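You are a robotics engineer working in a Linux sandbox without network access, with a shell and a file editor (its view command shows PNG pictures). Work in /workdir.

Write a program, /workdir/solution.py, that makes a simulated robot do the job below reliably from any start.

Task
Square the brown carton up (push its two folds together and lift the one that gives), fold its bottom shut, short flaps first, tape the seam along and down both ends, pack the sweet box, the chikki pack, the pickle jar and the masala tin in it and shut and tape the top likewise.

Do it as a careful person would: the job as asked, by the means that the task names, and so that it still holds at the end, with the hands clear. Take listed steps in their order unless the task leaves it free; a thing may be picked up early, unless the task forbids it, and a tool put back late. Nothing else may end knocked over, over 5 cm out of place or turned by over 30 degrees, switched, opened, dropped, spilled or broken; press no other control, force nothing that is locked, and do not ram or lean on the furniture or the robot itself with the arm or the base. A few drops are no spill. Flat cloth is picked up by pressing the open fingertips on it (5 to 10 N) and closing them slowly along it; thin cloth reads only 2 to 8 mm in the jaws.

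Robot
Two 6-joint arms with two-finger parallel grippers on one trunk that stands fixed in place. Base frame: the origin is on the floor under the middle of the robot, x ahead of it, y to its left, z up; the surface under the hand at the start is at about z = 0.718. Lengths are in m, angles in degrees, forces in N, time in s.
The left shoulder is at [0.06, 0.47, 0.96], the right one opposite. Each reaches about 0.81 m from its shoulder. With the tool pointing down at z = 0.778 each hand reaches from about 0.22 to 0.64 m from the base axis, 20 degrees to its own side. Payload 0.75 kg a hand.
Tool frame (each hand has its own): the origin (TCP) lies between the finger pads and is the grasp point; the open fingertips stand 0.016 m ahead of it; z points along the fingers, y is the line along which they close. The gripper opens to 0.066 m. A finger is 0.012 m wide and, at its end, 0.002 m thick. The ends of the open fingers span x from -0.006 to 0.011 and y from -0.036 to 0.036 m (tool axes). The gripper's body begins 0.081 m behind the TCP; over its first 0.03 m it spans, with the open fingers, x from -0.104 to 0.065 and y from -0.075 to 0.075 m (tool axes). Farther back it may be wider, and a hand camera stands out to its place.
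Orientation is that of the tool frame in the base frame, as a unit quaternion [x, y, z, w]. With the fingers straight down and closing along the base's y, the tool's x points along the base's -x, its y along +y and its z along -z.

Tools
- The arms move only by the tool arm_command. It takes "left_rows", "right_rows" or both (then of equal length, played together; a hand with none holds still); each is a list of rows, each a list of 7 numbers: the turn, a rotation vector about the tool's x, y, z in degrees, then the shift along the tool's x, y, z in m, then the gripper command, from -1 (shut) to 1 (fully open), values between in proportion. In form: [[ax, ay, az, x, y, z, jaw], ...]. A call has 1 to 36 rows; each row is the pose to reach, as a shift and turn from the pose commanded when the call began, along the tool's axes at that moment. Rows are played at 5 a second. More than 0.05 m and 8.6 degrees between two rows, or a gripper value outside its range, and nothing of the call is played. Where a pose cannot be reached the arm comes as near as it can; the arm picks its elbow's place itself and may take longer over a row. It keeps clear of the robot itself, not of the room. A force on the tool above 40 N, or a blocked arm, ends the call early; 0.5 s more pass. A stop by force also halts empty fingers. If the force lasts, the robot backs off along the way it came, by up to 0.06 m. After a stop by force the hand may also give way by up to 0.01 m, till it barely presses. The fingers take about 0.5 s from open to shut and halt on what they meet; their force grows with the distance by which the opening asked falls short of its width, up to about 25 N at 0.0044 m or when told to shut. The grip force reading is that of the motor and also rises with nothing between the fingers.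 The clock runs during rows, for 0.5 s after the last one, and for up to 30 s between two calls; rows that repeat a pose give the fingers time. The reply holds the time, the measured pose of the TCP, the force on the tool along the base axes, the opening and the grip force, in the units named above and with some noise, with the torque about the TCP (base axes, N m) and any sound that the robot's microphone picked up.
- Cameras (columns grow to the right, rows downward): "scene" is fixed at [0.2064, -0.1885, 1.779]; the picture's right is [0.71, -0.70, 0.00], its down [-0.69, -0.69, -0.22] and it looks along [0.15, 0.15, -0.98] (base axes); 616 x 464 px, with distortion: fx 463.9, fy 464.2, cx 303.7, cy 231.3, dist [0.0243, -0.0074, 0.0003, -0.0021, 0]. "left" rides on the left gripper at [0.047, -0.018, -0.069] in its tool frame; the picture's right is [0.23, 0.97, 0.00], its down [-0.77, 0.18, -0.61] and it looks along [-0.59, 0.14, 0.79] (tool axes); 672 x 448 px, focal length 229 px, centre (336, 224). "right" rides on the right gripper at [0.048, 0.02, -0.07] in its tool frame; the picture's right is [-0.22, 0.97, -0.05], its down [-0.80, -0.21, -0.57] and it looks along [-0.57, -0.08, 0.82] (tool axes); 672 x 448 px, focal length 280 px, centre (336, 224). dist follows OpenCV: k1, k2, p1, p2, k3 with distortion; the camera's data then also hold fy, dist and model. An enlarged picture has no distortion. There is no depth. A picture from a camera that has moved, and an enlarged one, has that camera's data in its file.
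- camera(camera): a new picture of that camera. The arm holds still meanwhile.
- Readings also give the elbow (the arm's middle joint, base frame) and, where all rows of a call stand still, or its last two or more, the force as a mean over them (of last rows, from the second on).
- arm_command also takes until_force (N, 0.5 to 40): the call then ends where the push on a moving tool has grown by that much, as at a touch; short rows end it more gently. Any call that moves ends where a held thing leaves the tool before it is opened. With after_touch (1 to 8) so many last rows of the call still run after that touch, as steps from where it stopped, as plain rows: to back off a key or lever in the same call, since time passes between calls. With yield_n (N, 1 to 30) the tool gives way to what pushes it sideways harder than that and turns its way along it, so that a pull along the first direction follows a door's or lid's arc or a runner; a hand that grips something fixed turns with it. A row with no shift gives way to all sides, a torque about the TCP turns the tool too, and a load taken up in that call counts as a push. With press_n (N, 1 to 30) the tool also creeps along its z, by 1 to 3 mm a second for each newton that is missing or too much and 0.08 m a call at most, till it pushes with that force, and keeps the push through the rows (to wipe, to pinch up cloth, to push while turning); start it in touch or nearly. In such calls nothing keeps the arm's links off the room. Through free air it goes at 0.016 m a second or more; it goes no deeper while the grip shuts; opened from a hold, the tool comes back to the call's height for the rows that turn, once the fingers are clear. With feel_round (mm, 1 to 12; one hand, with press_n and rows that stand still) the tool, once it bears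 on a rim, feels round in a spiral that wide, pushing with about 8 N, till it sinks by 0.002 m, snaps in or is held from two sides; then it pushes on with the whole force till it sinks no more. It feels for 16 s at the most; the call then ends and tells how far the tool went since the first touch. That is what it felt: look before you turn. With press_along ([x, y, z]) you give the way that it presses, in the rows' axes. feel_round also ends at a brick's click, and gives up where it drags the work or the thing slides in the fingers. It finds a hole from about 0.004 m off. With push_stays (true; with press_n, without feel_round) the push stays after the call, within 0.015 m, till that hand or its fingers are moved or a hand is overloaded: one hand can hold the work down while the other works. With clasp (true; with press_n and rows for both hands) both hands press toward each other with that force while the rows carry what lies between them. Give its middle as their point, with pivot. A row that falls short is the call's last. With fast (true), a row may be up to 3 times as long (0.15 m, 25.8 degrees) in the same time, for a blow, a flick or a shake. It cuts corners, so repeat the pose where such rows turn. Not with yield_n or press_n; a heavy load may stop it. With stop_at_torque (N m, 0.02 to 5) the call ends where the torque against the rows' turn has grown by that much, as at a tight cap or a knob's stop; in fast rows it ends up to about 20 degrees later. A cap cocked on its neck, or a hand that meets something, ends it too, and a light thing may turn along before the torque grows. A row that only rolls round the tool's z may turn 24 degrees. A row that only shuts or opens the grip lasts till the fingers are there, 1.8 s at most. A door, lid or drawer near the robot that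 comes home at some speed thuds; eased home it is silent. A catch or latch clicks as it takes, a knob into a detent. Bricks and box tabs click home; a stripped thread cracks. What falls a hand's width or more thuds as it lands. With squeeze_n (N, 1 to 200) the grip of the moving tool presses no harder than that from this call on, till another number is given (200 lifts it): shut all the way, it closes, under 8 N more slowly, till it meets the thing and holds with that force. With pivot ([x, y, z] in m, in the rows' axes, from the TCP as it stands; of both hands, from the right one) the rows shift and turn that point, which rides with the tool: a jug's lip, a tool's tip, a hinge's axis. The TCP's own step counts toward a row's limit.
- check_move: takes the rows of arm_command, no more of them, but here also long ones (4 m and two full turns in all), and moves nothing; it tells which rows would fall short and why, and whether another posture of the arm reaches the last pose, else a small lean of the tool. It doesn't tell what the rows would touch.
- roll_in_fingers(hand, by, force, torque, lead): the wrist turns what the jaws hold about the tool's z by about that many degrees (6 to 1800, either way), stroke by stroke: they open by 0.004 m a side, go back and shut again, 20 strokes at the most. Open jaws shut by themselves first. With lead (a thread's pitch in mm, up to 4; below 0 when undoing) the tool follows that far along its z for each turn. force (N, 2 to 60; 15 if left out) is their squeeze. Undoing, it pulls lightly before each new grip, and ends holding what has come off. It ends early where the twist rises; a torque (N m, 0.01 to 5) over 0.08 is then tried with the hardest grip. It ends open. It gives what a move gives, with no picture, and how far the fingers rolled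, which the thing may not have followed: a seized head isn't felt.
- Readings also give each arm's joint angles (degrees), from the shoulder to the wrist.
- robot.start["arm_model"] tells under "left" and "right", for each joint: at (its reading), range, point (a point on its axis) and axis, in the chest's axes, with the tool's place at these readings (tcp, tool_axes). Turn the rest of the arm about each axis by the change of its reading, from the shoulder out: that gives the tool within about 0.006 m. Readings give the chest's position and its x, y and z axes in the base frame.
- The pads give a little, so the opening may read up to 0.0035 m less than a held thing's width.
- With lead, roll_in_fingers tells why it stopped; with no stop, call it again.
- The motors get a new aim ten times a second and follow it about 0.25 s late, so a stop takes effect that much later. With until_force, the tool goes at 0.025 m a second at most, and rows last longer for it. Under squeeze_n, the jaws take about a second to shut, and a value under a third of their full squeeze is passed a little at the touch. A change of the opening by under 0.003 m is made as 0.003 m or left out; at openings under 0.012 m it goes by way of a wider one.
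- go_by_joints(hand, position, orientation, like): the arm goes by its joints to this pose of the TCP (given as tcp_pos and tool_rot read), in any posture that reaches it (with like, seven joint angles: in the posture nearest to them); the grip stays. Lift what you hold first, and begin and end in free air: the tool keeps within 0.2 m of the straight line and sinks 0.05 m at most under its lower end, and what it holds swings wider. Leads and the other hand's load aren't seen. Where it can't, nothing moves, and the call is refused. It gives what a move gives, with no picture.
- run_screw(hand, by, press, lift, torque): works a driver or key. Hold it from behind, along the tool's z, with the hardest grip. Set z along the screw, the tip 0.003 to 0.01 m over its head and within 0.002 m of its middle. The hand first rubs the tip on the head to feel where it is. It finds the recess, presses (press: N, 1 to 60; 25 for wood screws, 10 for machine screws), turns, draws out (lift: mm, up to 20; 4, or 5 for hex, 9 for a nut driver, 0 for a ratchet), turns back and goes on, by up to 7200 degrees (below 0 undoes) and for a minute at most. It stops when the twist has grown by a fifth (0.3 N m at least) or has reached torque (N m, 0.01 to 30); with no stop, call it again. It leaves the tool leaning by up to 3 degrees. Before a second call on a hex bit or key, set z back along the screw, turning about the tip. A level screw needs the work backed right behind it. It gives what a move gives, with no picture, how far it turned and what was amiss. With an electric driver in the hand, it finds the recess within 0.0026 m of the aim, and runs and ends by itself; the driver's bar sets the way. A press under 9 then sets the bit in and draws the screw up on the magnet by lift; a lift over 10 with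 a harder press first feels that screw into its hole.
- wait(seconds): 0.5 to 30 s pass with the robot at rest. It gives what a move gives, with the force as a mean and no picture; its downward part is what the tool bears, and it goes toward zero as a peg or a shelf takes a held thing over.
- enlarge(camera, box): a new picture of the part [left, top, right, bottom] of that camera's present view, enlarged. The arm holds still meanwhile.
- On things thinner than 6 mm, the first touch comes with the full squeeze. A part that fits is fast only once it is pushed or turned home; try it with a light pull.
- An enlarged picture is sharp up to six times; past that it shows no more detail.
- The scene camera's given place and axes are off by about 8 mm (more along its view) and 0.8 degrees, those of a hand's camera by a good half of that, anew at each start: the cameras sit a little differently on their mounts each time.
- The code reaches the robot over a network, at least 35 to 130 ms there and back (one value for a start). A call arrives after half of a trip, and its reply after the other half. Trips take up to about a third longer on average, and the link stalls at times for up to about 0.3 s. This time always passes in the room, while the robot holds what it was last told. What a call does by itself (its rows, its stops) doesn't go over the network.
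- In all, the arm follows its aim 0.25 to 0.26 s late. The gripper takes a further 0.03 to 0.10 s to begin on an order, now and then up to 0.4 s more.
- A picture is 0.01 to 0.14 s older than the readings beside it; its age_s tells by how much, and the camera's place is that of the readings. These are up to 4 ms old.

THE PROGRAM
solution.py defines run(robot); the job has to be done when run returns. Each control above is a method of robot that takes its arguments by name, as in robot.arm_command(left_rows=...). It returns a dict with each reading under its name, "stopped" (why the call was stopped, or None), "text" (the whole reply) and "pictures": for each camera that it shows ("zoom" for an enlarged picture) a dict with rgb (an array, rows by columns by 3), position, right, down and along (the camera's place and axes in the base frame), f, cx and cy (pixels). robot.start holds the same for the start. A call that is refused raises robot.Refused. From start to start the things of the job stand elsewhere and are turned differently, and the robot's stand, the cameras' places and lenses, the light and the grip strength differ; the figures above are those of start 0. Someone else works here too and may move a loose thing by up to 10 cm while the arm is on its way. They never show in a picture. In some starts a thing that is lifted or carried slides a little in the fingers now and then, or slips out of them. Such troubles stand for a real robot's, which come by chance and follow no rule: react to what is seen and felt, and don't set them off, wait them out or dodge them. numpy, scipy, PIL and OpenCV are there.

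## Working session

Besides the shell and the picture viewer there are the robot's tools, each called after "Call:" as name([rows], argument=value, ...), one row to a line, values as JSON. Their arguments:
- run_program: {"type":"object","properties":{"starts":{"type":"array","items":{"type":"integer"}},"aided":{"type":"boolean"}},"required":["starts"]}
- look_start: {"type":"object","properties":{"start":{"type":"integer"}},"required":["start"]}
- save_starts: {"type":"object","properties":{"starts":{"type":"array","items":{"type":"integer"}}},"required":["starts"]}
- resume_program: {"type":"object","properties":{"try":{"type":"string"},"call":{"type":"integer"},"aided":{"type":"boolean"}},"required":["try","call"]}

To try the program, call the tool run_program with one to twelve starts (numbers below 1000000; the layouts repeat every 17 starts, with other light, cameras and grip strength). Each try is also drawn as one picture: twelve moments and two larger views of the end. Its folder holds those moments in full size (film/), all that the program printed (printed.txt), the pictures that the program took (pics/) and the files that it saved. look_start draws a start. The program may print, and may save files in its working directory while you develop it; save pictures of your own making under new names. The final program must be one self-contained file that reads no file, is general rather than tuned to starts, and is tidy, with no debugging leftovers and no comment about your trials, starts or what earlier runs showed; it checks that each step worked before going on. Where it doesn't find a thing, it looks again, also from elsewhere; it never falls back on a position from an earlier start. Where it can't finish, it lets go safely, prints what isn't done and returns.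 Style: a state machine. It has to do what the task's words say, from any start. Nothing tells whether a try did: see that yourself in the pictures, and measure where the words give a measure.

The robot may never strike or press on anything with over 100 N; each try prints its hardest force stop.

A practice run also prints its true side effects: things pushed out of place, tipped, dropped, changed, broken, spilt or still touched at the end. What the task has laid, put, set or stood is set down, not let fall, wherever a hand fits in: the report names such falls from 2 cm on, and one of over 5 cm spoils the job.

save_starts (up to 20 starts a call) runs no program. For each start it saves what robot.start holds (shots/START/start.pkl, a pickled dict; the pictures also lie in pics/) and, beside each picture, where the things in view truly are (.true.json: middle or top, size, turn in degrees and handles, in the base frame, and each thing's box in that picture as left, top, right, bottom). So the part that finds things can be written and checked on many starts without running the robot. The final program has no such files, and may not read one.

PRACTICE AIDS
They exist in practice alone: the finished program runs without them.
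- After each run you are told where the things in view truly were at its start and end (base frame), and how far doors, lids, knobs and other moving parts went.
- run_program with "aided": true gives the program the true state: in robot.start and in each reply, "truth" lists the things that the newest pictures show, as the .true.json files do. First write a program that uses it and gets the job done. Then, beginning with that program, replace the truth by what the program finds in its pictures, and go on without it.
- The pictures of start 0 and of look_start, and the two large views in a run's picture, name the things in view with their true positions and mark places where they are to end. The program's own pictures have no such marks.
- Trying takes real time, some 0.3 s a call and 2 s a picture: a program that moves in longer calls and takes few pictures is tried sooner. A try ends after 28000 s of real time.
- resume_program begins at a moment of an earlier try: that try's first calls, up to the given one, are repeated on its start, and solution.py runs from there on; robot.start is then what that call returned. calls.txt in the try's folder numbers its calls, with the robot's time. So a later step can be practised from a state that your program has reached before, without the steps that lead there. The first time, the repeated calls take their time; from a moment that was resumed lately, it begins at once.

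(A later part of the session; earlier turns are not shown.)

```bash
cd /workdir && cat src/vis.py
```

```text
# ---------------------------------------------------------------- shapes

LONG, WIDE, BOARD, FLAP = 0.22, 0.15, 0.0037, 0.0755
LONG_RIM, SHORT_RIM = 0.0557, 0.0518
ON_FLAPS, ON_BOTTOM = 2 * LONG_RIM + FLAP, 2 * LONG_RIM + 0.0025


def block(xs, ys, zs):
    return np.array([(x, y, z) for x in xs for y in ys for z in zs], float)


def drum(radius, zs, centre=(0.0, 0.0), n=28):
    a = np.arange(n) * 2 * math.pi / n
    ring = np.c_[np.cos(a), np.sin(a)] * radius + centre
    return np.vstack([np.c_[ring, np.full(n, z)] for z in zs])


def rounded(xs, ys, zs, radius):
    core = block(*[(lo + radius, hi - radius) for lo, hi in (xs, ys, zs)])
    return np.vstack([core + np.sign(core - core.mean(0)) * unit(d) * radius for d in block((0, 1), (0, 1), (0, 1))[1:]])


def corners(box):
    return apply(box[0], block((-1, 1), (-1, 1), (-1, 1)) * box[1])


def carton_parts(opening=90.0, top=(0, 0, 0, 0), bottom=(0, 0, 0, 0)):
    """The four walls, four top flaps and four bottom flaps, as corner sets.

    The frame is that of the squared carton: origin in its middle, x along the seam, z to the top.
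    The order is +y, +x, -y, -x; the +y wall stays put as the opening angle changes."""
    rise = vec(cosd(opening), -sind(opening), 0) * WIDE
    a, b = vec(-LONG / 2, WIDE / 2, 0), vec(LONG / 2, WIDE / 2, 0)
    folds = [a, b, b + rise, a + rise, a]
    walls, tops, bottoms = [], [], []
    for i in range(4):
        along = unit(folds[i + 1] - folds[i])
        T = pose((folds[i] + folds[i + 1]) / 2, np.column_stack([along, (-along[1], along[0], 0), EZ]))
        half, rim = ((LONG / 2, LONG_RIM), (WIDE / 2, SHORT_RIM))[i % 2]
        walls.append(apply(T, block((-half - 0.0005, half + 0.0005), (0, BOARD), (-rim, rim))))
        leaf = block((0.003 - half, half - 0.003), (-BOARD / 2, BOARD / 2), (0, FLAP))
        for out, angle, up in ((tops, top[i], 1), (bottoms, bottom[i], -1)):
            out.append(apply(T, (leaf @ rot(EX, angle).T + (0, BOARD / 2, rim)) * (1, 1, up)))
    return walls + tops + bottoms


def lying(x, y, yaw, table):
    """The carton's frame when its +y wall lies on the table with its middle at x, y."""
    return pose((x, y, table + BOARD + WIDE / 2), rot(EZ, yaw) @ rot(EX, -90))


def box_of(part):
    """The pose and half sizes of a block, from its corners."""
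    edges = part[[4, 2, 1]] - part[0]
    size = np.linalg.norm(edges, axis=1)
    return pose(part.mean(0), edges.T / size), size / 2


class Carton:
    """Where the carton is and how it is folded; rim is the height of its rim, or 0 while it lies on its side."""

    def __init__(self, place, opening, rim=0.0, upper=(0, 0, 0, 0), lower=(0, 0, 0, 0)):
        self.state, self.rim = np.r_[place, opening, upper, lower].astype(float), rim

    place = property(lambda self: self.state[:3])
    opening = property(lambda self: self.state[3])
    longs = property(lambda self: self.state[4:8:2])
    shorts = property(lambda self: self.state[5:8:2])

    def frame(self, table):
        """Standing: the middle of the rim, x along the seam. Lying: under the lower long wall, x to the fold that gives."""
        x, y, yaw = self.place
        return upright(x, y, table + self.rim, yaw)

    def parts(self, table, state=None):
        x, y, yaw, opening, *flaps = self.state if state is None else state
        parts = np.array(carton_parts(opening, flaps[:4], flaps[4:]))
        if not self.rim:
            return apply(lying(x, y, yaw, table), parts)
        return apply(upright(x, y, table + self.rim - LONG_RIM, yaw), parts - parts[:4].mean((0, 1)))

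    def near(self, place, distance, angle):
        return np.linalg.norm(self.place[:2] - place[:2]) < distance and abs(wrap(self.place[2] - place[2])) < angle


# ---------------------------------------------------------------- pictures

class View:
    """A picture with its camera."""

    def __init__(self, picture):
        self.rgb = np.asarray(picture['rgb']).astype(np.float32)
        self.focal = vec(picture['f'], picture.get('fy', picture['f']))
        self.centre = vec(picture['cx'], picture['cy']) - 0.5
        self.dist = picture.get('dist')
        u, _, vt = np.linalg.svd(np.column_stack([picture[k] for k in ('right', 'down', 'along')]))
        self.given = pose(picture['position'], u @ vt)
        self.pose = self.given
        self.white = np.zeros(2)
        self.hidden = np.zeros(self.rgb.shape[:2], np.uint8)
        logs = np.log(cv2.GaussianBlur(self.rgb, (0, 0), 0.8) + 4.0)
        self.tint = logs[..., :2] - logs[..., 1:]

    def project(self, pts, camera=None):
        c = apply(inv(self.pose if camera is None else camera), pts)
        xy = c[..., :2] / np.maximum(c[..., 2:], 0.004)
        if self.dist is not None:
            k1, k2, p1, p2, k3 = self.dist
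            x, y = xy[..., 0], xy[..., 1]
            r = np.minimum(x * x + y * y, 2.0)
            g = 1 + r * (k1 + r * (k2 + r * k3))
            xy = np.stack([x * g + 2 * p1 * x * y + p2 * (r + 2 * x * x),
                           y * g + p1 * (r + 2 * y * y) + 2 * p2 * x * y], -1)
        return xy * self.focal + self.centre

    def rays(self, px):
        xy = (np.asarray(px, float).reshape(-1, 2) - self.centre) / self.focal
        if self.dist is not None:
            xy = cv2.undistortPoints(xy[:, None], np.eye(3), np.asarray(self.dist, float))[:, 0]
        return np.c_[xy, np.ones(len(xy))] @ self.pose[:3, :3].T

    def hide(self, part, margin=4):
        """Mark what a convex part covers."""
        pts = (part[:, None, None] + (part[:, None] - part[:, None, None]) * np.linspace(0, 0.5, 12)[:, None]).reshape(-1, 3)
        pts = pts[apply(inv(self.pose), pts)[:, 2] > 0.005]
        if len(pts) > 2:
            hull = cv2.convexHull(np.clip(self.project(pts), -2e4, 2e4).astype(np.int32))
            cv2.fillPoly(self.hidden, [hull], 1)
            cv2.polylines(self.hidden, [hull], True, 1, 2 * margin)

    def hide_balls(self, balls):
        for ball, px, own in zip(balls, self.project(balls[:, :3]), apply(inv(self.pose), balls[:, :3])):
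            if own[2] > ball[3] and np.abs(px).max() < 3000:
                cv2.circle(self.hidden, px.astype(int), int(self.focal[0] * ball[3] * np.linalg.norm(own) / own[2] ** 2) + 2, 1, -1)

    def on_level(self, px, z):
        d, o = self.rays(px), self.pose[:3, 3]
        return o + d * ((z - o[2]) / d[:, 2:])


def sample(image, px, outside=0.0):
    px = np.clip(px, -3e4, 3e4).astype(np.float32)
    return cv2.remap(image, px[..., 0], px[..., 1], cv2.INTER_LINEAR, borderMode=cv2.BORDER_CONSTANT, borderValue=outside)


def outline(view, parts, camera, spacing=5.0):
    """Points on the outline of convex parts: the two corners they lie between, how far along, pixel and normal."""
    h, w = view.hidden.shape
    back = inv(camera)
    hulls, found, first = [], [], 0
    for k, part in enumerate(parts):
        depth = apply(back, part)[:, 2]
        px = view.project(part, camera)
        ring = cv2.convexHull(px.astype(np.float32), returnPoints=False)[:, 0]
        side = px[np.roll(ring, -1)] - px[ring]
        length = np.linalg.norm(side, axis=1) + 1e-9
        normal = np.c_[side[:, 1], -side[:, 0]] / length[:, None]
        hulls.append((normal, (normal * px[ring]).sum(1)))
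        for i, j, n, size in zip(ring, np.roll(ring, -1), normal, length):
            count = min(int(size / spacing + 0.6), 150)
            if count and min(depth[i], depth[j]) > 0.004:
                s = (np.arange(count) + 0.5) / count
                t = s * depth[i] / (s * depth[i] + (1 - s) * depth[j])
                found.append(np.c_[np.full((count, 3), (k, first + i, first + j)), t, np.tile(n, (count, 1))])
        first += len(part)
    if not found:
        return np.zeros((0, 2), int), np.zeros((0, 1)), np.zeros((0, 2)), np.zeros((0, 2))
    found = np.vstack(found)
    ends, t, normal = found[:, 1:3].astype(int), found[:, 3:4], found[:, 4:]
    c = np.vstack(parts)
    px = view.project(c[ends[:, 0]] * (1 - t) + c[ends[:, 1]] * t, camera)
    keep = (px > 3).all(1) & (px < (w - 4, h - 4)).all(1)
    for k, (n, c) in enumerate(hulls):
        for out in (0.3, 4.0):
            keep &= (found[:, 0] == k) | (((px + out * normal) @ n.T - c).max(1) > 0)
    return ends[keep], t[keep], px[keep], normal[keep]


def find_edges(view, member, px, normal, reach):
    """Along each normal, the place where the thing's colour ends, and whether there is one."""
    band = 4
    steps = np.arange(-reach - band - 1, reach + band + 2)
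    line = px[:, None] + steps[None, :, None] * normal[:, None]
    total = np.cumsum(sample(member, line), 1)
    at = np.arange(band + 1, len(steps) - band - 1)
    drop = (total[:, at - 1] - total[:, at - 1 - band] - total[:, at + band] + total[:, at]) / band
    blocked = ndimage.maximum_filter1d(sample(view.hidden, line, 1), 2 * band + 1, axis=1)[:, at] > 0
    drop[blocked] = 0
    best = np.argmax(drop * (1 - 0.3 * (steps[at] / reach) ** 2), 1)
    rows = np.arange(len(px))
    fine = steps[at][best][:, None] + np.arange(-3.5, 3.6, 0.5)
    colour = sample(view.rgb, px[:, None] + fine[..., None] * normal[:, None])
    change = np.linalg.norm(colour[:, 2:] - colour[:, :-2], axis=2)
    change = np.maximum(change - 0.6 * change.max(1, keepdims=True), 0) + 1e-6
    offset = (fine[:, 1:-1] * change).sum(1) / change.sum(1)
    return px + offset[:, None] * normal, drop[rows, best] > 0.35, ~blocked[:, reach]


def fit_outline(model, start, spread, sights, reaches=(24, 12, 6, 4), guess=None):
    """Fit a shape's parameters to its outline in some pictures; returns them and the share of the outline that fits.

    sights pairs views with colour maps, and model(p) gives the convex parts and the camera's pose for each."""
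    start, spread = np.asarray(start, float), np.asarray(spread, float)
    x = np.zeros(len(start)) if guess is None else (guess - start) / spread
    for reach in reaches:
        edges, seen = [], 0
        for (view, member), (parts, camera) in zip(sights, model(start + x * spread)):
            ends, t, px, normal = outline(view, parts, camera)
            if len(px):
                px, good, open_to_view = find_edges(view, member, px, normal, reach)
                seen += (good | open_to_view).sum()
                ends, t, px, normal = ends[good], t[good], px[good], normal[good]
            edges.append((view, ends, t, px, normal))
        if sum(len(e[1]) for e in edges) < 8:
            return start, 0.0

        def misses(x):
            found = []
            for (view, ends, t, px, normal), (parts, camera) in zip(edges, model(start + x * spread)):
                c = np.vstack(parts)
                found.append(((view.project(c[ends[:, 0]] * (1 - t) + c[ends[:, 1]] * t, camera) - px) * normal).sum(1))
            return np.concatenate(found)

        x, miss = solve(misses, x, max(0.8, reach / 5))
    return start + x * spread, float((np.abs(miss) < 2.0).sum() / seen)


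def solve(misses, x, scale, rounds=3):
    """Robust least squares of misses(x) / scale, with a unit prior on x."""
    for _ in range(rounds):
        r = misses(x)
        J = np.column_stack([(misses(x + 1e-3 * e) - r) / 1e-3 for e in np.eye(len(x))])
        step = np.zeros(len(x))
        for soft in (4, 2, 1, 1):
            weight = 0.25 / (scale ** 2 + ((r + J @ step) / soft) ** 2)
            step = np.linalg.solve(J.T @ (J * weight[:, None]) + np.eye(len(x)), -J.T @ (weight * r) - x)
        x = x + step
    return x, misses(x)


def ramp(x, lo, hi):
    return np.clip((x - lo) / (hi - lo), 0, 1).astype(np.float32)


def tints(view):
    """How much redder than green, and greener than blue, each pixel is than the table."""
    return np.moveaxis(view.tint - view.white.astype(np.float32), 2, 0)


def filled(view, member):
    """A colour map with the print inside each patch filled in."""
    inside = np.zeros_like(member)
    span = int(0.02 * view.focal[0] / max(view.pose[2, 3] - 0.75, 0.1)) * 2 + 1
    patches = cv2.morphologyEx(cv2.medianBlur((member > 0.5) & (1 - view.hidden), 3), cv2.MORPH_CLOSE, np.ones((span, span)))
    for contour in cv2.findContours(patches, cv2.RETR_EXTERNAL, cv2.CHAIN_APPROX_SIMPLE)[0]:
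        cv2.fillPoly(inside, [cv2.convexHull(contour)], 1)
    return np.maximum(member, cv2.erode(inside, np.ones((3, 3))))


def card_map(view):
    a, b = tints(view)
    return ramp(a + b, 0.2, 0.45) * ramp(b, 0.05, 0.15) * ramp(a, 0.04, 0.12) * ramp(-a, -0.7, -0.55)


def tape_map(view):
    a, b = tints(view)
    return ramp(a, 0.27, 0.34) * ramp(b, 0.3, 0.45) * ramp(-a, -0.7, -0.55)


def red_map(view):
    a, b = tints(view)
    return ramp(a - b, 0.2, 0.45) * ramp(a, 0.3, 0.55) * ramp(b + 0.2 * a, -0.04, 0.02)


def pink_map(view):
    a, b = tints(view)
    return filled(view, ramp(a, 0.25, 0.5) * ramp(-b - 0.2 * a, -0.03, 0.03))


def blue_map(view):
    a, b = tints(view)
    return filled(view, ramp(-a - b, 0.3, 0.6) * ramp(-b, 0.1, 0.2))


def yellow_map(view):
    a, b = tints(view)
    return ramp(b - 2.5 * a, 0.05, 0.3) * ramp(b, 0.45, 0.7) * ramp(a, -0.1, 0.0)


def print_map(view):
    """Where the picture is busy with print."""
    light = np.log(view.rgb.mean(2) + 4)
    strokes = cv2.morphologyEx(light, cv2.MORPH_GRADIENT, np.ones((3, 3))) > 0.25
    return cv2.morphologyEx(strokes.astype(np.float32), cv2.MORPH_CLOSE, cv2.getStructuringElement(cv2.MORPH_ELLIPSE, (25, 25)))
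```

```bash
cd /workdir && cat src/eyes.py
```

```text
# ---------------------------------------------------------------- looking

REST = vec(-10, -10, 85, 0, 100, 0)
CELL = 0.004
FLOOR_PLAN = np.stack(np.meshgrid(np.arange(0.1, 1.0, CELL), np.arange(-0.9, 0.8, CELL), indexing='ij'), -1)
FLAT = carton_parts(2.1)
ARM_SPREAD = vec(0.004, 0.004, 0.004, 0.3, 0.3, 0.3, 0.6, 0.6, 0.6, 2.5, 2.5, 2.5, 0.001, 0.001, 0.001, 0.4, 0.4, 0.4)
SCENE_SPREAD = vec(0.008, 0.008, 0.02, 0.8, 0.8, 0.8)
GOODS = {'sweet box': vec(0.12, 0.052, 0.036), 'chikki pack': vec(0.089, 0.0495, 0.028),
         'pickle jar': vec(0.0545, 0.0545, 0.0575), 'masala tin': vec(0.052, 0.052, 0.046)}
GUN_RED = [drum(0.0373, (0.0528, 0.053)), rounded((-0.189, -0.06), (-0.037, -0.016), (0.013, 0.045), 0.004)]
GUN_ROLL = drum(0.054, (0.005, 0.053))
COLOURS = {'chikki pack': blue_map, 'sweet box': pink_map, 'pickle jar': yellow_map}


def plan_of(view, image, z, outside=0.0, cells=FLOOR_PLAN):
    """A picture laid out on the floor plan, for things at the height z."""
    return sample(image, view.project(np.dstack([cells, np.full(cells.shape[:2], z)])), outside)


def vote(views, colour, *heights):
    """For each cell of the floor plan, from -1 to 1, whether a column of this colour stands on it."""
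    total = 0.0
    for view in views:
        signed = (2 * colour(view) - 1) * (1 - view.hidden)
        total = total + np.min([plan_of(view, signed, z) for z in heights], 0)
    return np.clip(total, -1, 1).astype(np.float32)


def best_place(layers, yaws):
    """The x, y, yaw and score at which footprints best cover their votes; a footprint is a set of corners."""
    best = (0.0, 0.0, 0.0, -1.0)
    n = math.ceil(max(np.linalg.norm(shape[:, :2], axis=1).max() for _, shape in layers) / CELL)
    for yaw in yaws:
        score, area = 0.0, 0.0
        for votes, shape in layers:
            stamp = np.zeros((2 * n + 1, 2 * n + 1), np.float32)
            cells = (shape @ rot(EZ, yaw).T)[:, 1::-1] / CELL + n
            cv2.fillPoly(stamp, [cv2.convexHull(cells.round().astype(np.int32))], 1)
            score, area = score + cv2.filter2D(votes, -1, stamp, borderType=cv2.BORDER_CONSTANT), area + stamp.sum()
        score = cv2.GaussianBlur(score / area, (0, 0), 1)
        if score.max() > best[3]:
            best = (*FLOOR_PLAN.reshape(-1, 2)[score.argmax()], float(yaw), float(score.max()))
    return best


def cells_of(points):
    return ((np.asarray(points)[..., :2] - FLOOR_PLAN[0, 0]) / CELL).round().astype(np.int32)


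def plan_at(plan, points):
    i, j = np.moveaxis(np.clip(cells_of(points), 0, np.array(plan.shape) - 1), -1, 0)
    return plan[i, j]


def distance_plan(shapes):
    """For each cell of the floor plan, the distance to the nearest of these convex shapes."""
    free = np.ones(FLOOR_PLAN.shape[:2], np.uint8)
    for shape in shapes:
        cv2.fillPoly(free, [cv2.convexHull(cells_of(shape)[:, ::-1].copy())], 0)
    return ndimage.distance_transform_edt(free) * CELL


def coloured_part(name, size):
    """The part of one of the goods that has its telling colour, about the middle of the whole."""
    if name == 'pickle jar':
        return drum(0.482, (0.27, 0.47)) * size
    return rounded(*(size[:, None] * (-0.5, 0.5)), 0.002)


def tape_contrast(view, frame, places):
    """For places on the seam, how much deeper the brown is there than on the card to both sides."""
    across = np.linspace(-0.05, 0.05, 21)
    px = view.project(apply(frame, np.array(places)[:, None] + across[:, None] * EY))
    brown = sample(view.tint.sum(2), px)
    return np.median(brown[:, np.abs(across) < 0.016], 1) - np.median(brown[:, np.abs(across) > 0.032], 1)


def finger_parts(width):
    """Each finger's wedge and root, in the tool's axes."""
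    tip = block((-0.00107, 0.0093), (0, 0.0005), (0.016,))
    middle = block((-0.0165, 0.0204), (0.004, 0.0211), (-0.034,))
    root = block((-0.028, 0.028), (0.007, 0.0265), (-0.057, -0.07))
    return [(np.vstack([end, middle]) + (0, width / 2, 0)) * (1, s, 1) for end in (tip, root) for s in (1, -1)]


class Eyes:
    """The three cameras, and what is known of how they and the arms truly stand."""

    def __init__(self, body):
        self.body = body
        self.series = []
        self.inside = FLOOR_PLAN[..., 0] - 0.17
        pictures = body.robot.start['pictures']
        self.whole = View(pictures['scene'])
        self.whites = {name: np.zeros(2) for name in pictures}
        for h in HANDS:
            body[h].bracket = body[h].mount = inv(body[h].reading) @ View(pictures[h]).given
        self.adopt(np.r_[np.zeros(42), TABLE])

    def shot(self, camera):
        return self.prepare(camera, self.body.robot.camera(camera=camera)['pictures'][camera])

    def zoom(self, at, half):
        """An enlarged scene picture that reaches `half` metres round a point."""
        size = vec(*self.whole.hidden.shape[::-1])
        span = size * min(half * self.whole.focal[1] / apply(inv(self.whole.pose), at)[2] / size[1], 0.5)
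        middle = np.clip(self.whole.project(at), span, size - span)
        box = np.r_[middle - span, middle + span].round().astype(int).tolist()
        return self.prepare('scene', self.body.robot.enlarge(camera='scene', box=box)['pictures']['zoom'])

    def prepare(self, camera, picture):
        view = View(picture)
        view.camera, view.white = camera, self.whites[camera]
        view.arms = {h: (arm.q, view.given @ inv(arm.bracket) if h == camera else arm.reading, arm.width)
                     for h, arm in self.body.arms.items()}
        self.mask(view)
        return view

    def pose_of(self, view):
        if view.camera == 'scene':
            return self.fix @ view.given
        arm = self.body[view.camera]
        return arm.truly(*view.arms[view.camera][:2]) @ arm.mount

    def mask(self, view):
        """Place the camera and mark what the robot and its stand hide from it."""
        view.pose = self.pose_of(view)
        view.hidden[:] = 0
        view.hide(apply(PLATFORM[0], block((-1, 1), (-1, 1), (-1, 1)) * (PLATFORM[1] + 0.005)))
        for h, (q, reading, width) in view.arms.items():
            arm = self.body[h]
            if h == view.camera:
                for part in finger_parts(width):
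                    view.hide(apply(arm.truly(q, reading), part))
            else:
                upper = np.linspace(shoulder(h) - 0.08 * EZ, forward(h, q)[1], 8)
                view.hide_balls(np.vstack([arm.balls(q, width), np.c_[upper, np.full(8, 0.055)]]))

    def viewpoints(self, hand, target, near, far, count=60):
        """Free postures from which the hand's camera sees the target."""
        arm, rng, found = self.body[hand], np.random.default_rng(1), []
        for _ in range(2500):
            away = rot(EZ, rng.uniform(-180, 180)) @ rot(EY, rng.uniform(0, 55)) @ EZ
            R = axes(-away, rot(EZ, rng.uniform(-180, 180)) @ EX) @ rot(EY, 20)
            eye = target + away * rng.uniform(near, far)
            if box_gap(np.c_[np.linspace(target, eye, 12), np.zeros(12)], PLATFORM) < 0.06:
                continue
            found += [q for q in arm.solutions(placed(R, arm.mount[:3, 3], eye))
                      if slack(q) > 10 and 30 < q[2] < 135 and abs(q[4]) > 15 and abs(q[3]) < 100 and self.body.room(hand, q) > 0.04]
            if len(found) >= count:
                break
        return found

    def balance(self, views, flat=None):
        """Take the colour of the table round the flat carton as the camera's white."""
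        bare = (np.abs(FLOOR_PLAN - (0.45, -0.1)) < (0.2, 0.5)).all(2)
        if flat is not None:
            own = (FLOOR_PLAN - flat[:2]) @ rot(EZ, flat[2])[:2, :2] - (WIDE / 2, 0)
            bare &= (np.abs(own) > (0.23, 0.17)).any(2)
        tints = [plan_of(v, v.tint, self.body.table)[bare & (plan_of(v, v.hidden, self.body.table, 1) == 0)] for v in views]
        self.whites[views[0].camera][:] = np.median(np.vstack(tints), 0)

    def fit_mount(self, hand, views):
        """Find the camera's seat on the hand from the fingers, which stay put while the room behind them changes."""
        arm, view = self.body[hand], copy.copy(views[0])
        view.rgb = np.mean([v.rgb for v in views], 0)
        light = cv2.GaussianBlur(view.rgb.max(2), (0, 0), 0.8)
        dark = -1.2 * np.log(light + 10)
        wedges = finger_parts(view.arms[hand][2])[:2]
        view.pose, view.hidden = arm.bracket, np.zeros_like(view.hidden)
        for wedge in wedges:
            view.hide(np.vstack([wedge[:4], 0.28 * wedge[:4] + 0.72 * wedge[4:]]), 40)
        view.hidden = 1 - view.hidden
        p, share = fit_outline(lambda p: [(wedges, arm.bracket @ twist(p))], np.zeros(6), (0.004, 0.004, 0.009, 0.3, 0.3, 0.3),
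                               [(view, dark)], (36, 24, 12, 6, 4))
        arm.mount = arm.bracket @ twist(p)
        return share

    def find_flat(self, views):
        """The flat carton's x, y and yaw, roughly."""
        z = self.body.table + 0.008
        x, y, yaw, score = best_place([(vote(views, card_map, z), block((-0.187, 0.187), (-0.131, 0.131), (0,)))], range(-180, 0, 3))
        if score < 0.3:
            raise Trouble('the flat carton is not in sight')
        return vec(x - cosd(yaw) * WIDE / 2, y - sind(yaw) * WIDE / 2, yaw)

    def calibrate(self, views, flat):
        """Fit the arms, the scene camera and the table's height to the flat carton's outline, in these and all earlier views."""
        series = self.series + [(views, flat)]
        sights = [(v, card_map(v)) for group, _ in series for v in group]

        def model(p):
            self.adopt(p[:43])
            return [(FLAT, inv(lying(*at, p[42])) @ self.pose_of(v)) for (group, _), at in zip(series, p[43:].reshape(-1, 3)) for v in group]

        places = np.concatenate([at for _, at in series])
        start = np.r_[np.zeros(42), TABLE, places]
        spread = np.r_[ARM_SPREAD, ARM_SPREAD, SCENE_SPREAD, 0.015, (0.03, 0.03, 4) * len(series)]
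        known = self.known
        p = np.r_[known, places]
        for reaches in ((12,) if self.series else (70, 45, 28), (16, 9, 5, 4)):
            p, share = fit_outline(model, start, spread, sights, reaches, p)
            self.adopt(p[:43])
            for view, _ in sights:
                self.mask(view)
        if share < 0.75:
            self.adopt(known)
            raise Trouble('the cameras do not agree on the flat carton')
        self.series = [(group, at) for (group, _), at in zip(series, p[43:].reshape(-1, 3))]
        return p[-3:]

    def adopt(self, known):
        self.known = known
        for h, own in zip(HANDS, (known[:18], known[18:36])):
            self.body[h].calibrate(own)
        self.fix = self.whole.given @ twist(known[36:42]) @ inv(self.whole.given)
        self.body.table = known[42]

    def find_table(self, view):
        """How far each cell of the floor plan lies inside the table's front and left edges and inside the picture."""
        z = self.body.table
        light = plan_of(view, view.rgb.mean(2), z)
        slopes = np.stack(np.gradient(cv2.GaussianBlur(light / np.percentile(light, 90), (0, 0), 1)), -1)
        slopes *= cv2.erode(1 - plan_of(view, view.hidden, z, 1), np.ones((7, 7)))[..., None]
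        x, y = np.moveaxis(FLOOR_PLAN, 2, 0)

        def edge(facing, zone):
            out = vec(cosd(facing), sind(facing))
            lines = np.bincount((FLOOR_PLAN[zone] @ out * 1000 + 1000.5).astype(int), np.clip(-slopes[zone] @ out, -0.1, 0.1), 2500)
            lines = ndimage.gaussian_filter1d(lines, 4)
            return lines.max(), out, np.argmax(lines > 0.7 * lines.max()) / 1000 - 1

        edges = max(([edge(180 + yaw, (x < 0.4) & (np.abs(y) < 0.5)), edge(90 + yaw, (y > 0.25) & (np.abs(x - 0.55) < 0.25))]
                     for yaw in np.arange(-24.75, 25, 0.5)), key=lambda pair: 0.3 * pair[0][0] + pair[1][0])
        limits = [at - FLOOR_PLAN @ out for strength, out, at in edges if strength > 0.3]
        self.inside = np.min([x - 0.17, ndimage.distance_transform_edt(light > 0) * CELL, *limits], 0)

    def find_leaflet(self, view):
        """The box round the leaflet's leaning board: roughly by its print, then by its lower and side edges."""
        z = self.body.table
        strips = [(vote([view], print_map, z + 0.265 * t), block((-0.21, 0.21), (0.193 * t - 0.024, 0.193 * t + 0.024), (0,)))
                  for t in (0.1, 0.37, 0.63, 0.9)]
        x, y, yaw, score = best_place(strips, range(-130, -49, 3))
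        if score < 0.2:
            raise Trouble('the leaflet is not in sight')
        light = np.where(view.hidden, np.nan, np.log(cv2.GaussianBlur(view.rgb.mean(2), (0, 0), 0.8) + 4)).astype(np.float32)
        sides = np.array([np.linspace(a, b, 30) for a, b in (((-0.2, 0, 0), (0.2, 0, 0)), ((-0.21, 0, 0), (-0.21, 0.3, 0)), ((0.21, 0, 0), (0.21, 0.3, 0)))])
        inward = vec(EY, EX, -EX)[:, None] * 0.003
        shifts = block(*[np.arange(-0.05, 0.05, 0.003)] * 2, (0,))
        best = (-1.0, None)
        for turn in range(-15, 16):
            board = upright(x, y, z, yaw + turn) @ pose(R=rot(EX, 54))
            within, beyond = (sample(light, view.project(apply(board, p.reshape(-1, 3)) + shifts[:, None]), np.nan) for p in (sides + inward, sides - inward))
            score = np.clip(np.nan_to_num(within - beyond), -0.1, 0.1).mean(1)
            if score.max() > best[0]:
                best = (score.max(), shifted(board, shifts[score.argmax()]))
        return best[1] @ pose((0, 0.164, -0.05)), vec(0.215, 0.17, 0.05)

    def find_gun(self, views):
        """The frame of the tape gun as it lies on the table, or None."""
        z = self.body.table
        layers = [(vote(views, lambda v: np.maximum(red_map(v), tape_map(v)), z + 0.053), GUN_ROLL),
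                  (vote(views, red_map, z + 0.053), GUN_RED[0]), (vote(views, red_map, z + 0.02, z + 0.04), GUN_RED[1])]
        *start, score = best_place(layers, range(-180, 180, 5))
        p, share = fit_outline(lambda p: [(GUN_RED, inv(upright(p[0], p[1], z, p[2])) @ v.pose) for v in views],
                               start, (0.01, 0.01, 5), [(v, red_map(v)) for v in views], (14, 8, 4))
        return upright(p[0], p[1], z, p[2]) if score > 0.35 and share > 0.5 else None

    def find_good(self, name, view, expected=None, floor=0.0):
        """The box round one of the goods as it stands at this height over the table, or None."""
        z, size = self.body.table + floor, GOODS[name]
        if name not in COLOURS:
            return self.find_tin(view, expected, z + size[2])
        colour, shape = COLOURS[name], coloured_part(name, size) + size[2] / 2 * EZ
        yaws, tall = ((0,), 0.001) if size[0] == size[1] else (range(0, 180, 6), 0.025)
        votes = np.where(self.inside >= 0, vote([view], colour, z + shape[:, 2].min(), z + shape[:, 2].max()), np.float32(-1))
        *start, score = best_place([(votes, shape)], yaws)
        p, share = fit_outline(lambda p: [([shape * p[3] * (1, 1, p[4])], inv(upright(p[0], p[1], z, p[2])) @ view.pose)],
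                               (*start, 1, 1), (0.01, 0.01, 6, 0.05, tall), [(view, colour(view))], (16, 9, 5, 4))
        size = size * p[3] * (1, 1, p[4])
        return (upright(p[0], p[1], z + size[2] / 2, p[2]), size / 2) if score > 0.1 and share > 0.5 else None

    def find_tin(self, view, expected, z):
        """The tin's lid has the table's colour: seek a sharp ring round a plain, colourless disc."""
        cells, step = cv2.resize(FLOOR_PLAN[15:190, 100:390], None, fx=2.5, fy=2.5), CELL / 2.5
        gx, gy = np.gradient(np.log(plan_of(view, cv2.GaussianBlur(view.rgb.mean(2), (0, 0), 0.6), z, 0, cells) + 4))
        grain = (gx + 1j * gy) ** 2 / (gx * gx + gy * gy + 0.012 ** 2)
        bare = copy.copy(view)
        bare.hidden = view.hidden | (np.hypot(*tints(view)) > 0.25)
        for name in ('leaflet', 'chikki pack'):
            for box in self.body.things.get(name, ()):
                bare.hide(corners(box))
        plain = cv2.blur((1.0 - plan_of(bare, bare.hidden, z, 1, cells)) * (np.hypot(gx, gy) < 0.06), (19, 19))
        plain *= cv2.resize(self.inside[15:190, 100:390], None, fx=2.5, fy=2.5) >= 0
        if expected is not None:
            plain *= 1 + 0.6 * (np.linalg.norm(cells - expected[:2], axis=2) < 0.015)
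        round_about = np.add.outer(np.arange(-21, 22), 1j * np.arange(-21, 22)) * step
        best = (0.0,)
        for radius in np.arange(0.0225, 0.029, 0.001):
            ring = np.exp(-((np.abs(round_about) - radius) / 0.0013) ** 2)
            ring = ring / ring.sum() * np.exp(2j * np.angle(round_about))
            score = (cv2.filter2D(grain.real, -1, ring.real) + cv2.filter2D(grain.imag, -1, ring.imag)) * plain
            best = max(best, (score.max(), radius + 0.0005, *cells.reshape(-1, 2)[score.argmax()]))
        tall = GOODS['masala tin'][2]
        return (pose((*best[2:], z - tall / 2)), vec(best[1], best[1], tall / 2)) if best[0] > 0.58 else None

    def find_held(self, hand, parts, colour, hold):
        """The tool's pose in the frame of the thing that it holds, given about what it is; or None."""
        view = self.shot(hand)
        mount = self.body[hand].mount
        p, share = fit_outline(lambda p: [(parts, hold @ twist(p) @ mount)], np.zeros(6), (0.006, 0.001, 0.006, 1.5, 10, 1.5),
                               [(view, colour(view))], (50, 30, 16, 8, 4))
        return hold @ twist(p) if share > 0.4 else None

    def find_carton(self, views, carton, free):
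        """Correct the first `free` numbers of the carton's state, by the area that it covers and then by its outline."""
        table, start = self.body.table, carton.state
        sights = [(v, card_map(v)) for v in views]
        small = [cv2.resize((2 * member - 1) * (1 - v.hidden), None, fx=0.25, fy=0.25, interpolation=cv2.INTER_AREA) for v, member in sights]
        reach = vec(0.1, 0.1, 30, 40, 100, 100, 100, 100, 25, 10, 25, 10)[:free]

        def parts(p):
            return carton.parts(table, np.r_[p, start[free:]])

        def masks(p):
            shape = parts(p)
            for view, signed in zip(views, small):
                mask = np.zeros(signed.shape, np.uint8)
                for px in np.clip((view.project(shape) - 1.5) * 4, -3e4, 3e4).astype(np.int32):
                    cv2.fillConvexPoly(mask, cv2.convexHull(px), 1, cv2.LINE_8, 4)
                yield mask

        def cover(p):
            return sum((mask * signed).sum() / area for mask, signed, area in zip(masks(p), small, areas)) - 0.04 * np.abs((p - start[:free]) / reach).sum()

        p = start[:free]
        areas = [max(mask.sum(), 1000) for mask in masks(p)]
        for scale, count in ((1, 2), (0.5, 3), (1, free), (0.3, free), (0.15, free)):
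            for step in np.diag(reach * scale)[:count]:
                p = max((p + step * k for k in np.linspace(-1, 1, 9)), key=cover)
        p, share = fit_outline(lambda p: [(shape, v.pose) for shape in [parts(p)] for v in views], p, reach * 0.1, sights, (16, 9, 5, 4))
        if share < 0.55:
            raise Trouble('the carton is not as it should be')
        carton.state = np.r_[p, start[free:]]
```

```bash
cd /workdir && cat src/arms.py
```

```text
# ---------------------------------------------------------------- the arms

class Trouble(Exception):
    """A step did not go as planned."""


TIP = vec(0.004, 0.0, 0.016)
TIP_FRONT, TIP_BACK = vec(0.0093, 0.0, 0.016), vec(-0.001, 0.0, 0.016)  # the corners toward and away from the camera
OPEN = 0.066
TABLE = 0.72
STIFFNESS = vec(220, 160, 400, 55, 120, 23)
PLATFORM = (pose((-0.1, 0, 0.81)), vec(0.28, 0.61, 0.025))


def twist(p):
    return pose(p[:3], cv2.Rodrigues(np.radians(p[3:6]))[0])


def hand_balls(width):
    """Balls (x, y, z, radius) that fill the gripper, in the tool's axes."""
    balls = [(0.054, 0, -0.082, 0.017), (0.03, 0, -0.09, 0.012), (-0.03, 0, -0.1, 0.016), (-0.055, 0, -0.125, 0.018),
             (-0.075, 0, -0.122, 0.026), (-0.097, 0, -0.113, 0.026), (0, 0, -0.125, 0.034), (0, 0, -0.16, 0.034)]
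    balls += [(0, y, -0.092, 0.024) for y in (-0.058, -0.03, 0, 0.03, 0.058)]
    finger = [(0.004, 0.001, 0.012, 0.004), (0.004, 0.004, 0.001, 0.008), (0.003, 0.008, -0.013, 0.011),
              (0.01, 0.012, -0.03, 0.011), (-0.007, 0.012, -0.03, 0.011), (0.016, 0.016, -0.053, 0.015), (-0.015, 0.016, -0.055, 0.015)]
    return np.array(balls + [(x, s * (y + width / 2), z, r) for x, y, z, r in finger for s in (1, -1)])


def box_gap(balls, box):
    """The least distance from balls to a box, given as its pose and half sizes."""
    d = np.abs((balls[:, :3] - box[0][:3, 3]) @ box[0][:3, :3]) - box[1]
    return (np.linalg.norm(np.maximum(d, 0), axis=1) + np.minimum(d.max(1), 0) - balls[:, 3]).min()


def ball_gap(a, b):
    return (np.linalg.norm(a[:, None, :3] - b[:, :3], axis=2) - a[:, None, 3] - b[:, 3]).min()


class Arm:
    """One arm: its readings, how it truly stands, and how it answers a command."""

    def __init__(self, hand):
        self.hand = hand
        self.calibrate(np.zeros(18))
        self.bracket = self.mount = np.eye(4)
        self.jaw = 1.0
        self.way = np.zeros(6)
        self.trim = np.zeros(6)
        self.weight = (0.0, np.zeros(3))
        self.push = (np.zeros(3), TIP)
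        self.held = np.zeros((0, 4))
        self.sure = False

    def calibrate(self, p):
        at = pose(shoulder(self.hand))
        self.base, self.zero, self.flange = at @ twist(p[:6]) @ inv(at), p[6:12], twist(p[12:18])

    def read(self, reply):
        h = self.hand
        self.q = np.delete(np.asarray(reply[h + '_joint angles'], float), 2)
        self.reading = pose(reply[h + '_tcp_pos'], Rotation.from_quat(reply[h + '_tool_rot']).as_matrix())
        self.width = reply[h + '_grip_width']

    def tool_at(self, q):
        return self.base @ forward(self.hand, q + self.zero)[0] @ self.flange

    def truly(self, q, reading):
        return self.base @ forward(self.hand, q + self.zero)[0] @ inv(forward(self.hand, q)[0]) @ reading @ self.flange

    @property
    def tool(self):
        """Where the tool truly is."""
        return self.truly(self.q, self.reading)

    @property
    def aim(self):
        """Where the tool is meant to be."""
        return self.tool_at(self.goal)

    def solutions(self, T):
        found = postures(self.hand, inv(self.base) @ T @ inv(self.flange))
        return [q - self.zero for q in found if slack(q - self.zero) > 1.5 and q[2] > 20]

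    def follow(self, poses, q):
        """The joint path through poses from q on, or None where the arm can't keep to it."""
        path = []
        for T in poses:
            found = self.solutions(T)
            if not found:
                return None
            near = min(found, key=lambda s: np.abs(s - q).sum())
            if np.abs(near - q).max() > 45:
                return None
            path.append(q := near)
        return path

    def balls(self, q, width=None):
        T, elbow, wrist = forward(self.hand, q + self.zero)
        own = np.vstack([hand_balls(self.width if width is None else width), self.held])
        links = [(*(elbow + (wrist - elbow) * t), r) for t, r in ((0, 0.055), (0.2, 0.04), (0.4, 0.03), (0.6, 0.035), (0.8, 0.042), (1, 0.042))]
        balls = np.vstack([np.c_[apply(T, own[:, :3]), own[:, 3]], links])
        balls[:, :3] = apply(self.base, balls[:, :3])
        return balls

    def least_rows(self, path):
        """For each step of a path. A stretched elbow with a load has to move slowly, or its friction reads as a blow."""
        elbow = np.array([self.goal, *path])[:, 2]
        return np.maximum(bool(self.weight[0]) * np.abs(np.diff(elbow)) / np.interp(elbow[:-1], (44, 52, 62, 75), (1.2, 2.5, 6, 12)), 1)

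    def order(self, q):
        """The pose to command so that the soft, rubbing joints come to q, bearing the load and the push."""
        self.way = np.clip(self.way + (q - self.goal) / 0.15, -1, 1)
        self.trim *= math.exp(-np.abs(q - self.goal).max() / 25)
        self.goal = q
        T, elbow, wrist = forward(self.hand, q)
        top, side = shoulder(self.hand), SIDE[self.hand]
        out = rot(EZ, -side * q[0]) @ EX
        fore = unit(wrist - elbow)
        pitch = np.cross(EZ, out)
        lever = out @ (elbow - top + 0.65 * (wrist - elbow) + 0.06 * T[:3, 2])
        sag = vec(0, 3.7 * lever, 1.0 * out @ (wrist - elbow), 0, 0.2 * out @ T[:3, 2], 0)
        rub = vec(0.14, 0.29 + 2.1 * abs(lever), 0.33, 0.15, 0.25, 0.1)
        joints = zip((-side * EZ, pitch, pitch, -side * fore, rot(fore, -side * q[3]) @ pitch, -side * T[:3, 2]),
                     (top, top, elbow, wrist, wrist, wrist))
        efforts = [(self.weight[0] * EZ, apply(T, self.weight[1])), (self.push[0], apply(T, self.push[1]))]
        torque = np.array([sum(axis @ np.cross(at - point, force) for force, at in efforts) for axis, point in joints])
        return forward(self.hand, q - sag + rub * self.way + self.trim + np.degrees(torque / STIFFNESS))[0]


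class Body:
    """Both arms, moved in true base coordinates."""

    def __init__(self, robot):
        self.robot = robot
        self.arms = {h: Arm(h) for h in HANDS}
        self.table = TABLE
        self.things = {}
        self.sounds = ''
        self.take(robot.start)
        for arm in self.arms.values():
            self.guess_command(arm)

    def __getitem__(self, hand):
        return self.arms[hand]

    def take(self, reply):
        self.reply = reply
        self.sounds += f"{reply.get('heard') or ''} "
        for arm in self.arms.values():
            arm.read(reply)

    @staticmethod
    def guess_command(arm):
        arm.goal, arm.way, arm.trim, arm.sure = arm.q, np.zeros(6), np.zeros(6), False
        arm.push = (np.zeros(3), TIP)
        arm.command = arm.order(arm.q)

    def rest(self, seconds=0.5):
        self.take(self.robot.wait(seconds=seconds))

    def play(self, paths, **options):
        """Send joint paths of equal length, one row for each posture unless the step is too long."""
        least = np.max([self[h].least_rows(path) for h, path in paths.items()], 0)
        orders = {h: [self[h].command] + [self[h].order(q) for q in path] for h, path in paths.items()}
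        rows = {h: [] for h in paths}
        for i, n in enumerate(least):
            n = math.ceil(max(max(n, d / 0.048, a / 8.3) for d, a in (gap(o[i], o[i + 1]) for o in orders.values())))
            for h, o in orders.items():
                rows[h] += [blend(o[i], o[i + 1], (k + 1) / n) for k in range(n)]
        count = len(next(iter(rows.values())))
        size = math.ceil(count / math.ceil(count / 36))
        for first in range(0, count, size):
            args = {}
            for h in rows:
                steps = [inv(self[h].command) @ T for T in rows[h][first:first + size]]
                args[h + '_rows'] = [np.r_[rotvec(D[:3, :3]), D[:3, 3], self[h].jaw].tolist() for D in steps]
            self.take(self.robot.arm_command(**args, **options))
            for h in rows:
                self[h].command = rows[h][first:first + size][-1]
            stopped = self.reply['stopped']
            if stopped or 'out of reach' in self.reply['text']:
                for h in rows:
                    self.guess_command(self[h])
                    if stopped:
                        self[h].command = self[h].reading
                raise Trouble(f'a move was stopped: {stopped}' if stopped else 'a move fell short')

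    def by_joints(self, hand, q):
        """A short hop that also tells the arm its posture."""
        arm = self[hand]
        T = arm.order(q)
        try:
            self.take(self.robot.go_by_joints(hand=hand, position=T[:3, 3].tolist(), like=np.insert(q, 2, 0).tolist(),
                                              orientation=Rotation.from_matrix(T[:3, :3]).as_quat().tolist()))
            arm.command, arm.sure = T, True
        except self.robot.Refused:
            self.play({hand: [q]})

    def move(self, left=None, right=None, speed=0.08, spin=30.0, settle=0.0, **options):
        """Straight moves through the given poses, both hands in step."""
        ways = {h: [p] if isinstance(p, np.ndarray) else list(p) for h, p in zip(HANDS, (left, right)) if p is not None}
        legs = max(map(len, ways.values()))
        ways = {h: [self[h].aim] + w + w[-1:] * (legs - len(w)) for h, w in ways.items()}
        poses = {h: [] for h in ways}
        for i in range(legs):
            n = max(1, *(math.ceil(5 * max(d / speed, a / spin) - 0.2) for d, a in (gap(w[i], w[i + 1]) for w in ways.values())))
            for h, w in ways.items():
                poses[h] += [blend(w[i], w[i + 1], (k + 1) / n) for k in range(n)]
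        paths = {h: self[h].follow(p, self[h].goal) for h, p in poses.items()}
        for h, path in paths.items():
            if path is None:
                raise Trouble(f'the {h} hand cannot reach along its path')
        self.play(paths, **options)
        if settle:
            self.settle(*ways, within=settle)

    def settle(self, *hands, within=0.0015):
        """In free air, trim the command until the hands are where they are meant to be."""
        for _ in range(3):
            off = [h for h in hands if gap(self[h].tool, self[h].aim)[0] > within]
            if not off:
                break
            for h in off:
                arm = self[h]
                path = arm.follow([arm.tool], arm.q)
                miss = arm.goal - (path[0] if path and abs(arm.q[4]) > 10 else arm.q)
                arm.way = np.where(np.abs(miss) > 0.12, np.sign(miss), arm.way)
                arm.trim = np.clip(arm.trim + 0.8 * miss * (np.abs(miss) > 0.12), -2, 2)
            self.play({h: [self[h].goal] * 2 for h in off})

    def grip(self, opening, *hands, squeeze=200):
        """Set the jaws while the hands stand still."""
        jaw = min(2 * opening / OPEN - 1, 1.0)
        hands = [h for h in hands if self[h].jaw != jaw]
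        for h in hands:
            self[h].jaw = jaw
        if hands:
            self.play({h: [self[h].goal] * (4 if opening else 7) for h in hands}, squeeze_n=squeeze)

    def bear(self, hand, force=(0, 0, 0), at=TIP):
        """From the next move on, lean on what the tool's point `at` touches with about this force."""
        self[hand].push = (np.asarray(force, float), at)

    def room(self, hand, q, width=None, skip=(), also=()):
        """The least distance between the arm in posture q and everything else."""
        balls = self[hand].balls(q, width)
        other = self[HANDS[hand == 'left']]
        gaps = [box_gap(balls, box) for name, boxes in self.things.items() if name not in skip for box in boxes]
        gaps += [box_gap(balls, PLATFORM) - 0.005, *(box_gap(balls, box) for box in also)]
        if 'table' not in skip:
            gaps.append((balls[:, 2] - balls[:, 3]).min() - self.table)
        if 'arm' not in skip:
            gaps.append(ball_gap(balls, other.balls(other.goal)) - 0.01)
        return min(gaps)

    def route(self, hand, goal, margin=0.03):
        """Postures between which the arm can swing freely, from where it is to the goal."""
        start = self[hand].goal
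        ends = [(q, min(self.room(hand, q), margin) - 0.003) for q in (start, goal)]

        def free(a, b):
            n = math.ceil(np.abs((b - a) * (1, 1, 1, 0.4, 0.5, 0.4)).max() / 2.5)
            for k in sorted(range(1, n + 1), key=lambda k: -(k & -k)):
                q = a + (b - a) * k / n
                if self.room(hand, q) < min(margin, *(room + 0.0008 * np.abs(q - end).max() for end, room in ends)):
                    return False
            return True

        if free(start, goal):
            return [start, goal]
        rng = np.random.default_rng(0)
        reached = ([[start]], [[goal]])
        for attempt in range(900):
            side = attempt % 2
            way = reached[side][rng.integers(len(reached[side])) if attempt > 60 else 0]
            toward = (goal, start)[side] - way[-1]
            q = way[-1] + toward * rng.uniform(0, 0.7) + rng.normal(0, 1, 6) * vec(10, 8, 10, 15, 15, 15) * min(0.3 + attempt / 80, 2.5)
            q[1] -= rng.uniform(0, 25)
            q = np.clip(q, np.maximum(JOINT_LO + 5, vec(-60, -45, 25, -175, -175, -175)), np.minimum(JOINT_HI - 5, vec(95, 65, 150, 175, 175, 175)))
            if not free(way[-1], q):
                continue
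            reached[side].append(way + [q])
            for rest in sorted(reached[1 - side], key=lambda w: np.abs(w[-1] - q).sum())[:3]:
                if free(q, rest[-1]):
                    whole = (way + [q] + rest[::-1])[::1 - 2 * side]
                    short = [0]
                    while short[-1] < len(whole) - 1:
                        i = short[-1]
                        short.append(next(j for j in range(len(whole) - 1, i, -1) if j == i + 1 or free(whole[i], whole[j])))
                    return [whole[i] for i in short]
        raise Trouble(f'no free way for the {hand} arm')

    def posture_for(self, hand, poses):
        """The joint path through these poses that suits the arm best, or None."""
        arm = self[hand]
        fine = [poses[0]]
        for A, B in zip(poses, poses[1:]):
            d, a = gap(A, B)
            n = max(1, math.ceil(max(d / 0.02, a / 8)))
            fine += [blend(A, B, (k + 1) / n) for k in range(n)]
        paths = [p for p in (arm.follow(fine, q) for q in arm.solutions(poses[0])) if p]
        return min(paths, key=lambda p: np.abs(p[0] - arm.goal).sum() + 2 * abs(p[0][3]) - 60 * min(12, *map(slack, p)), default=None)

    def can(self, hand, poses, skip=(), margin=0.002, also=(), elbow=30):
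        """Whether the open hand can go through these poses with ease, touching only the table and what is skipped."""
        path = self.posture_for(hand, poses)
        return bool(path) and all(slack(q) > 4 and q[2] > elbow for q in path) and all(
            self.room(hand, q, OPEN, (*skip, 'table', 'arm'), also) > margin for q in path[::-1])

    def travel(self, hand, target, then=()):
        """Go round everything to a pose, in a posture from which the poses in `then` can follow; or to a posture."""
        arm = self[hand]
        if target.ndim == 2:
            path = self.posture_for(hand, [target, *then])
            if path is None:
                raise Trouble(f'the {hand} hand cannot reach its work')
            target = path[0]
        if np.abs(target - arm.goal).max() < 0.01:
            return
        if not arm.sure and self.room(hand, arm.goal) > 0.02:
            self.by_joints(hand, arm.goal)
        stops = self.route(hand, target)
        pace = 0.6 if len(arm.held) else 1.0
        path = []
        for a, b in zip(stops, stops[1:]):
            probes = [forward(hand, a + (b - a) * k / 6)[0] for k in range(7)]
            worst = max(max(d / 0.044, t / 7.8) for d, t in map(gap, probes, probes[1:]))
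            n = max(1, math.ceil(max(6 * worst, np.abs(b - a).max() / 10) / pace))
            path += [a + (b - a) * k / n for k in [0.4, *range(1, n), n - 0.3, n]]
        # rows can't take the wrist through its straight posture
        for k, (bent, part) in enumerate(itertools.groupby(path + path[-1:], lambda q: abs(q[4]) > 7)):
            part = list(part)
            if bent and k or not bent and part[-1] is path[-1]:
                self.by_joints(hand, part[0 if bent else -1])
            if bent:
                self.play({hand: part})
        if np.abs(arm.q - arm.goal).max() > 12 or gap(arm.tool, arm.aim)[0] > 0.025:
            self.guess_command(arm)
            raise Trouble(f'the {hand} arm did not arrive')
```

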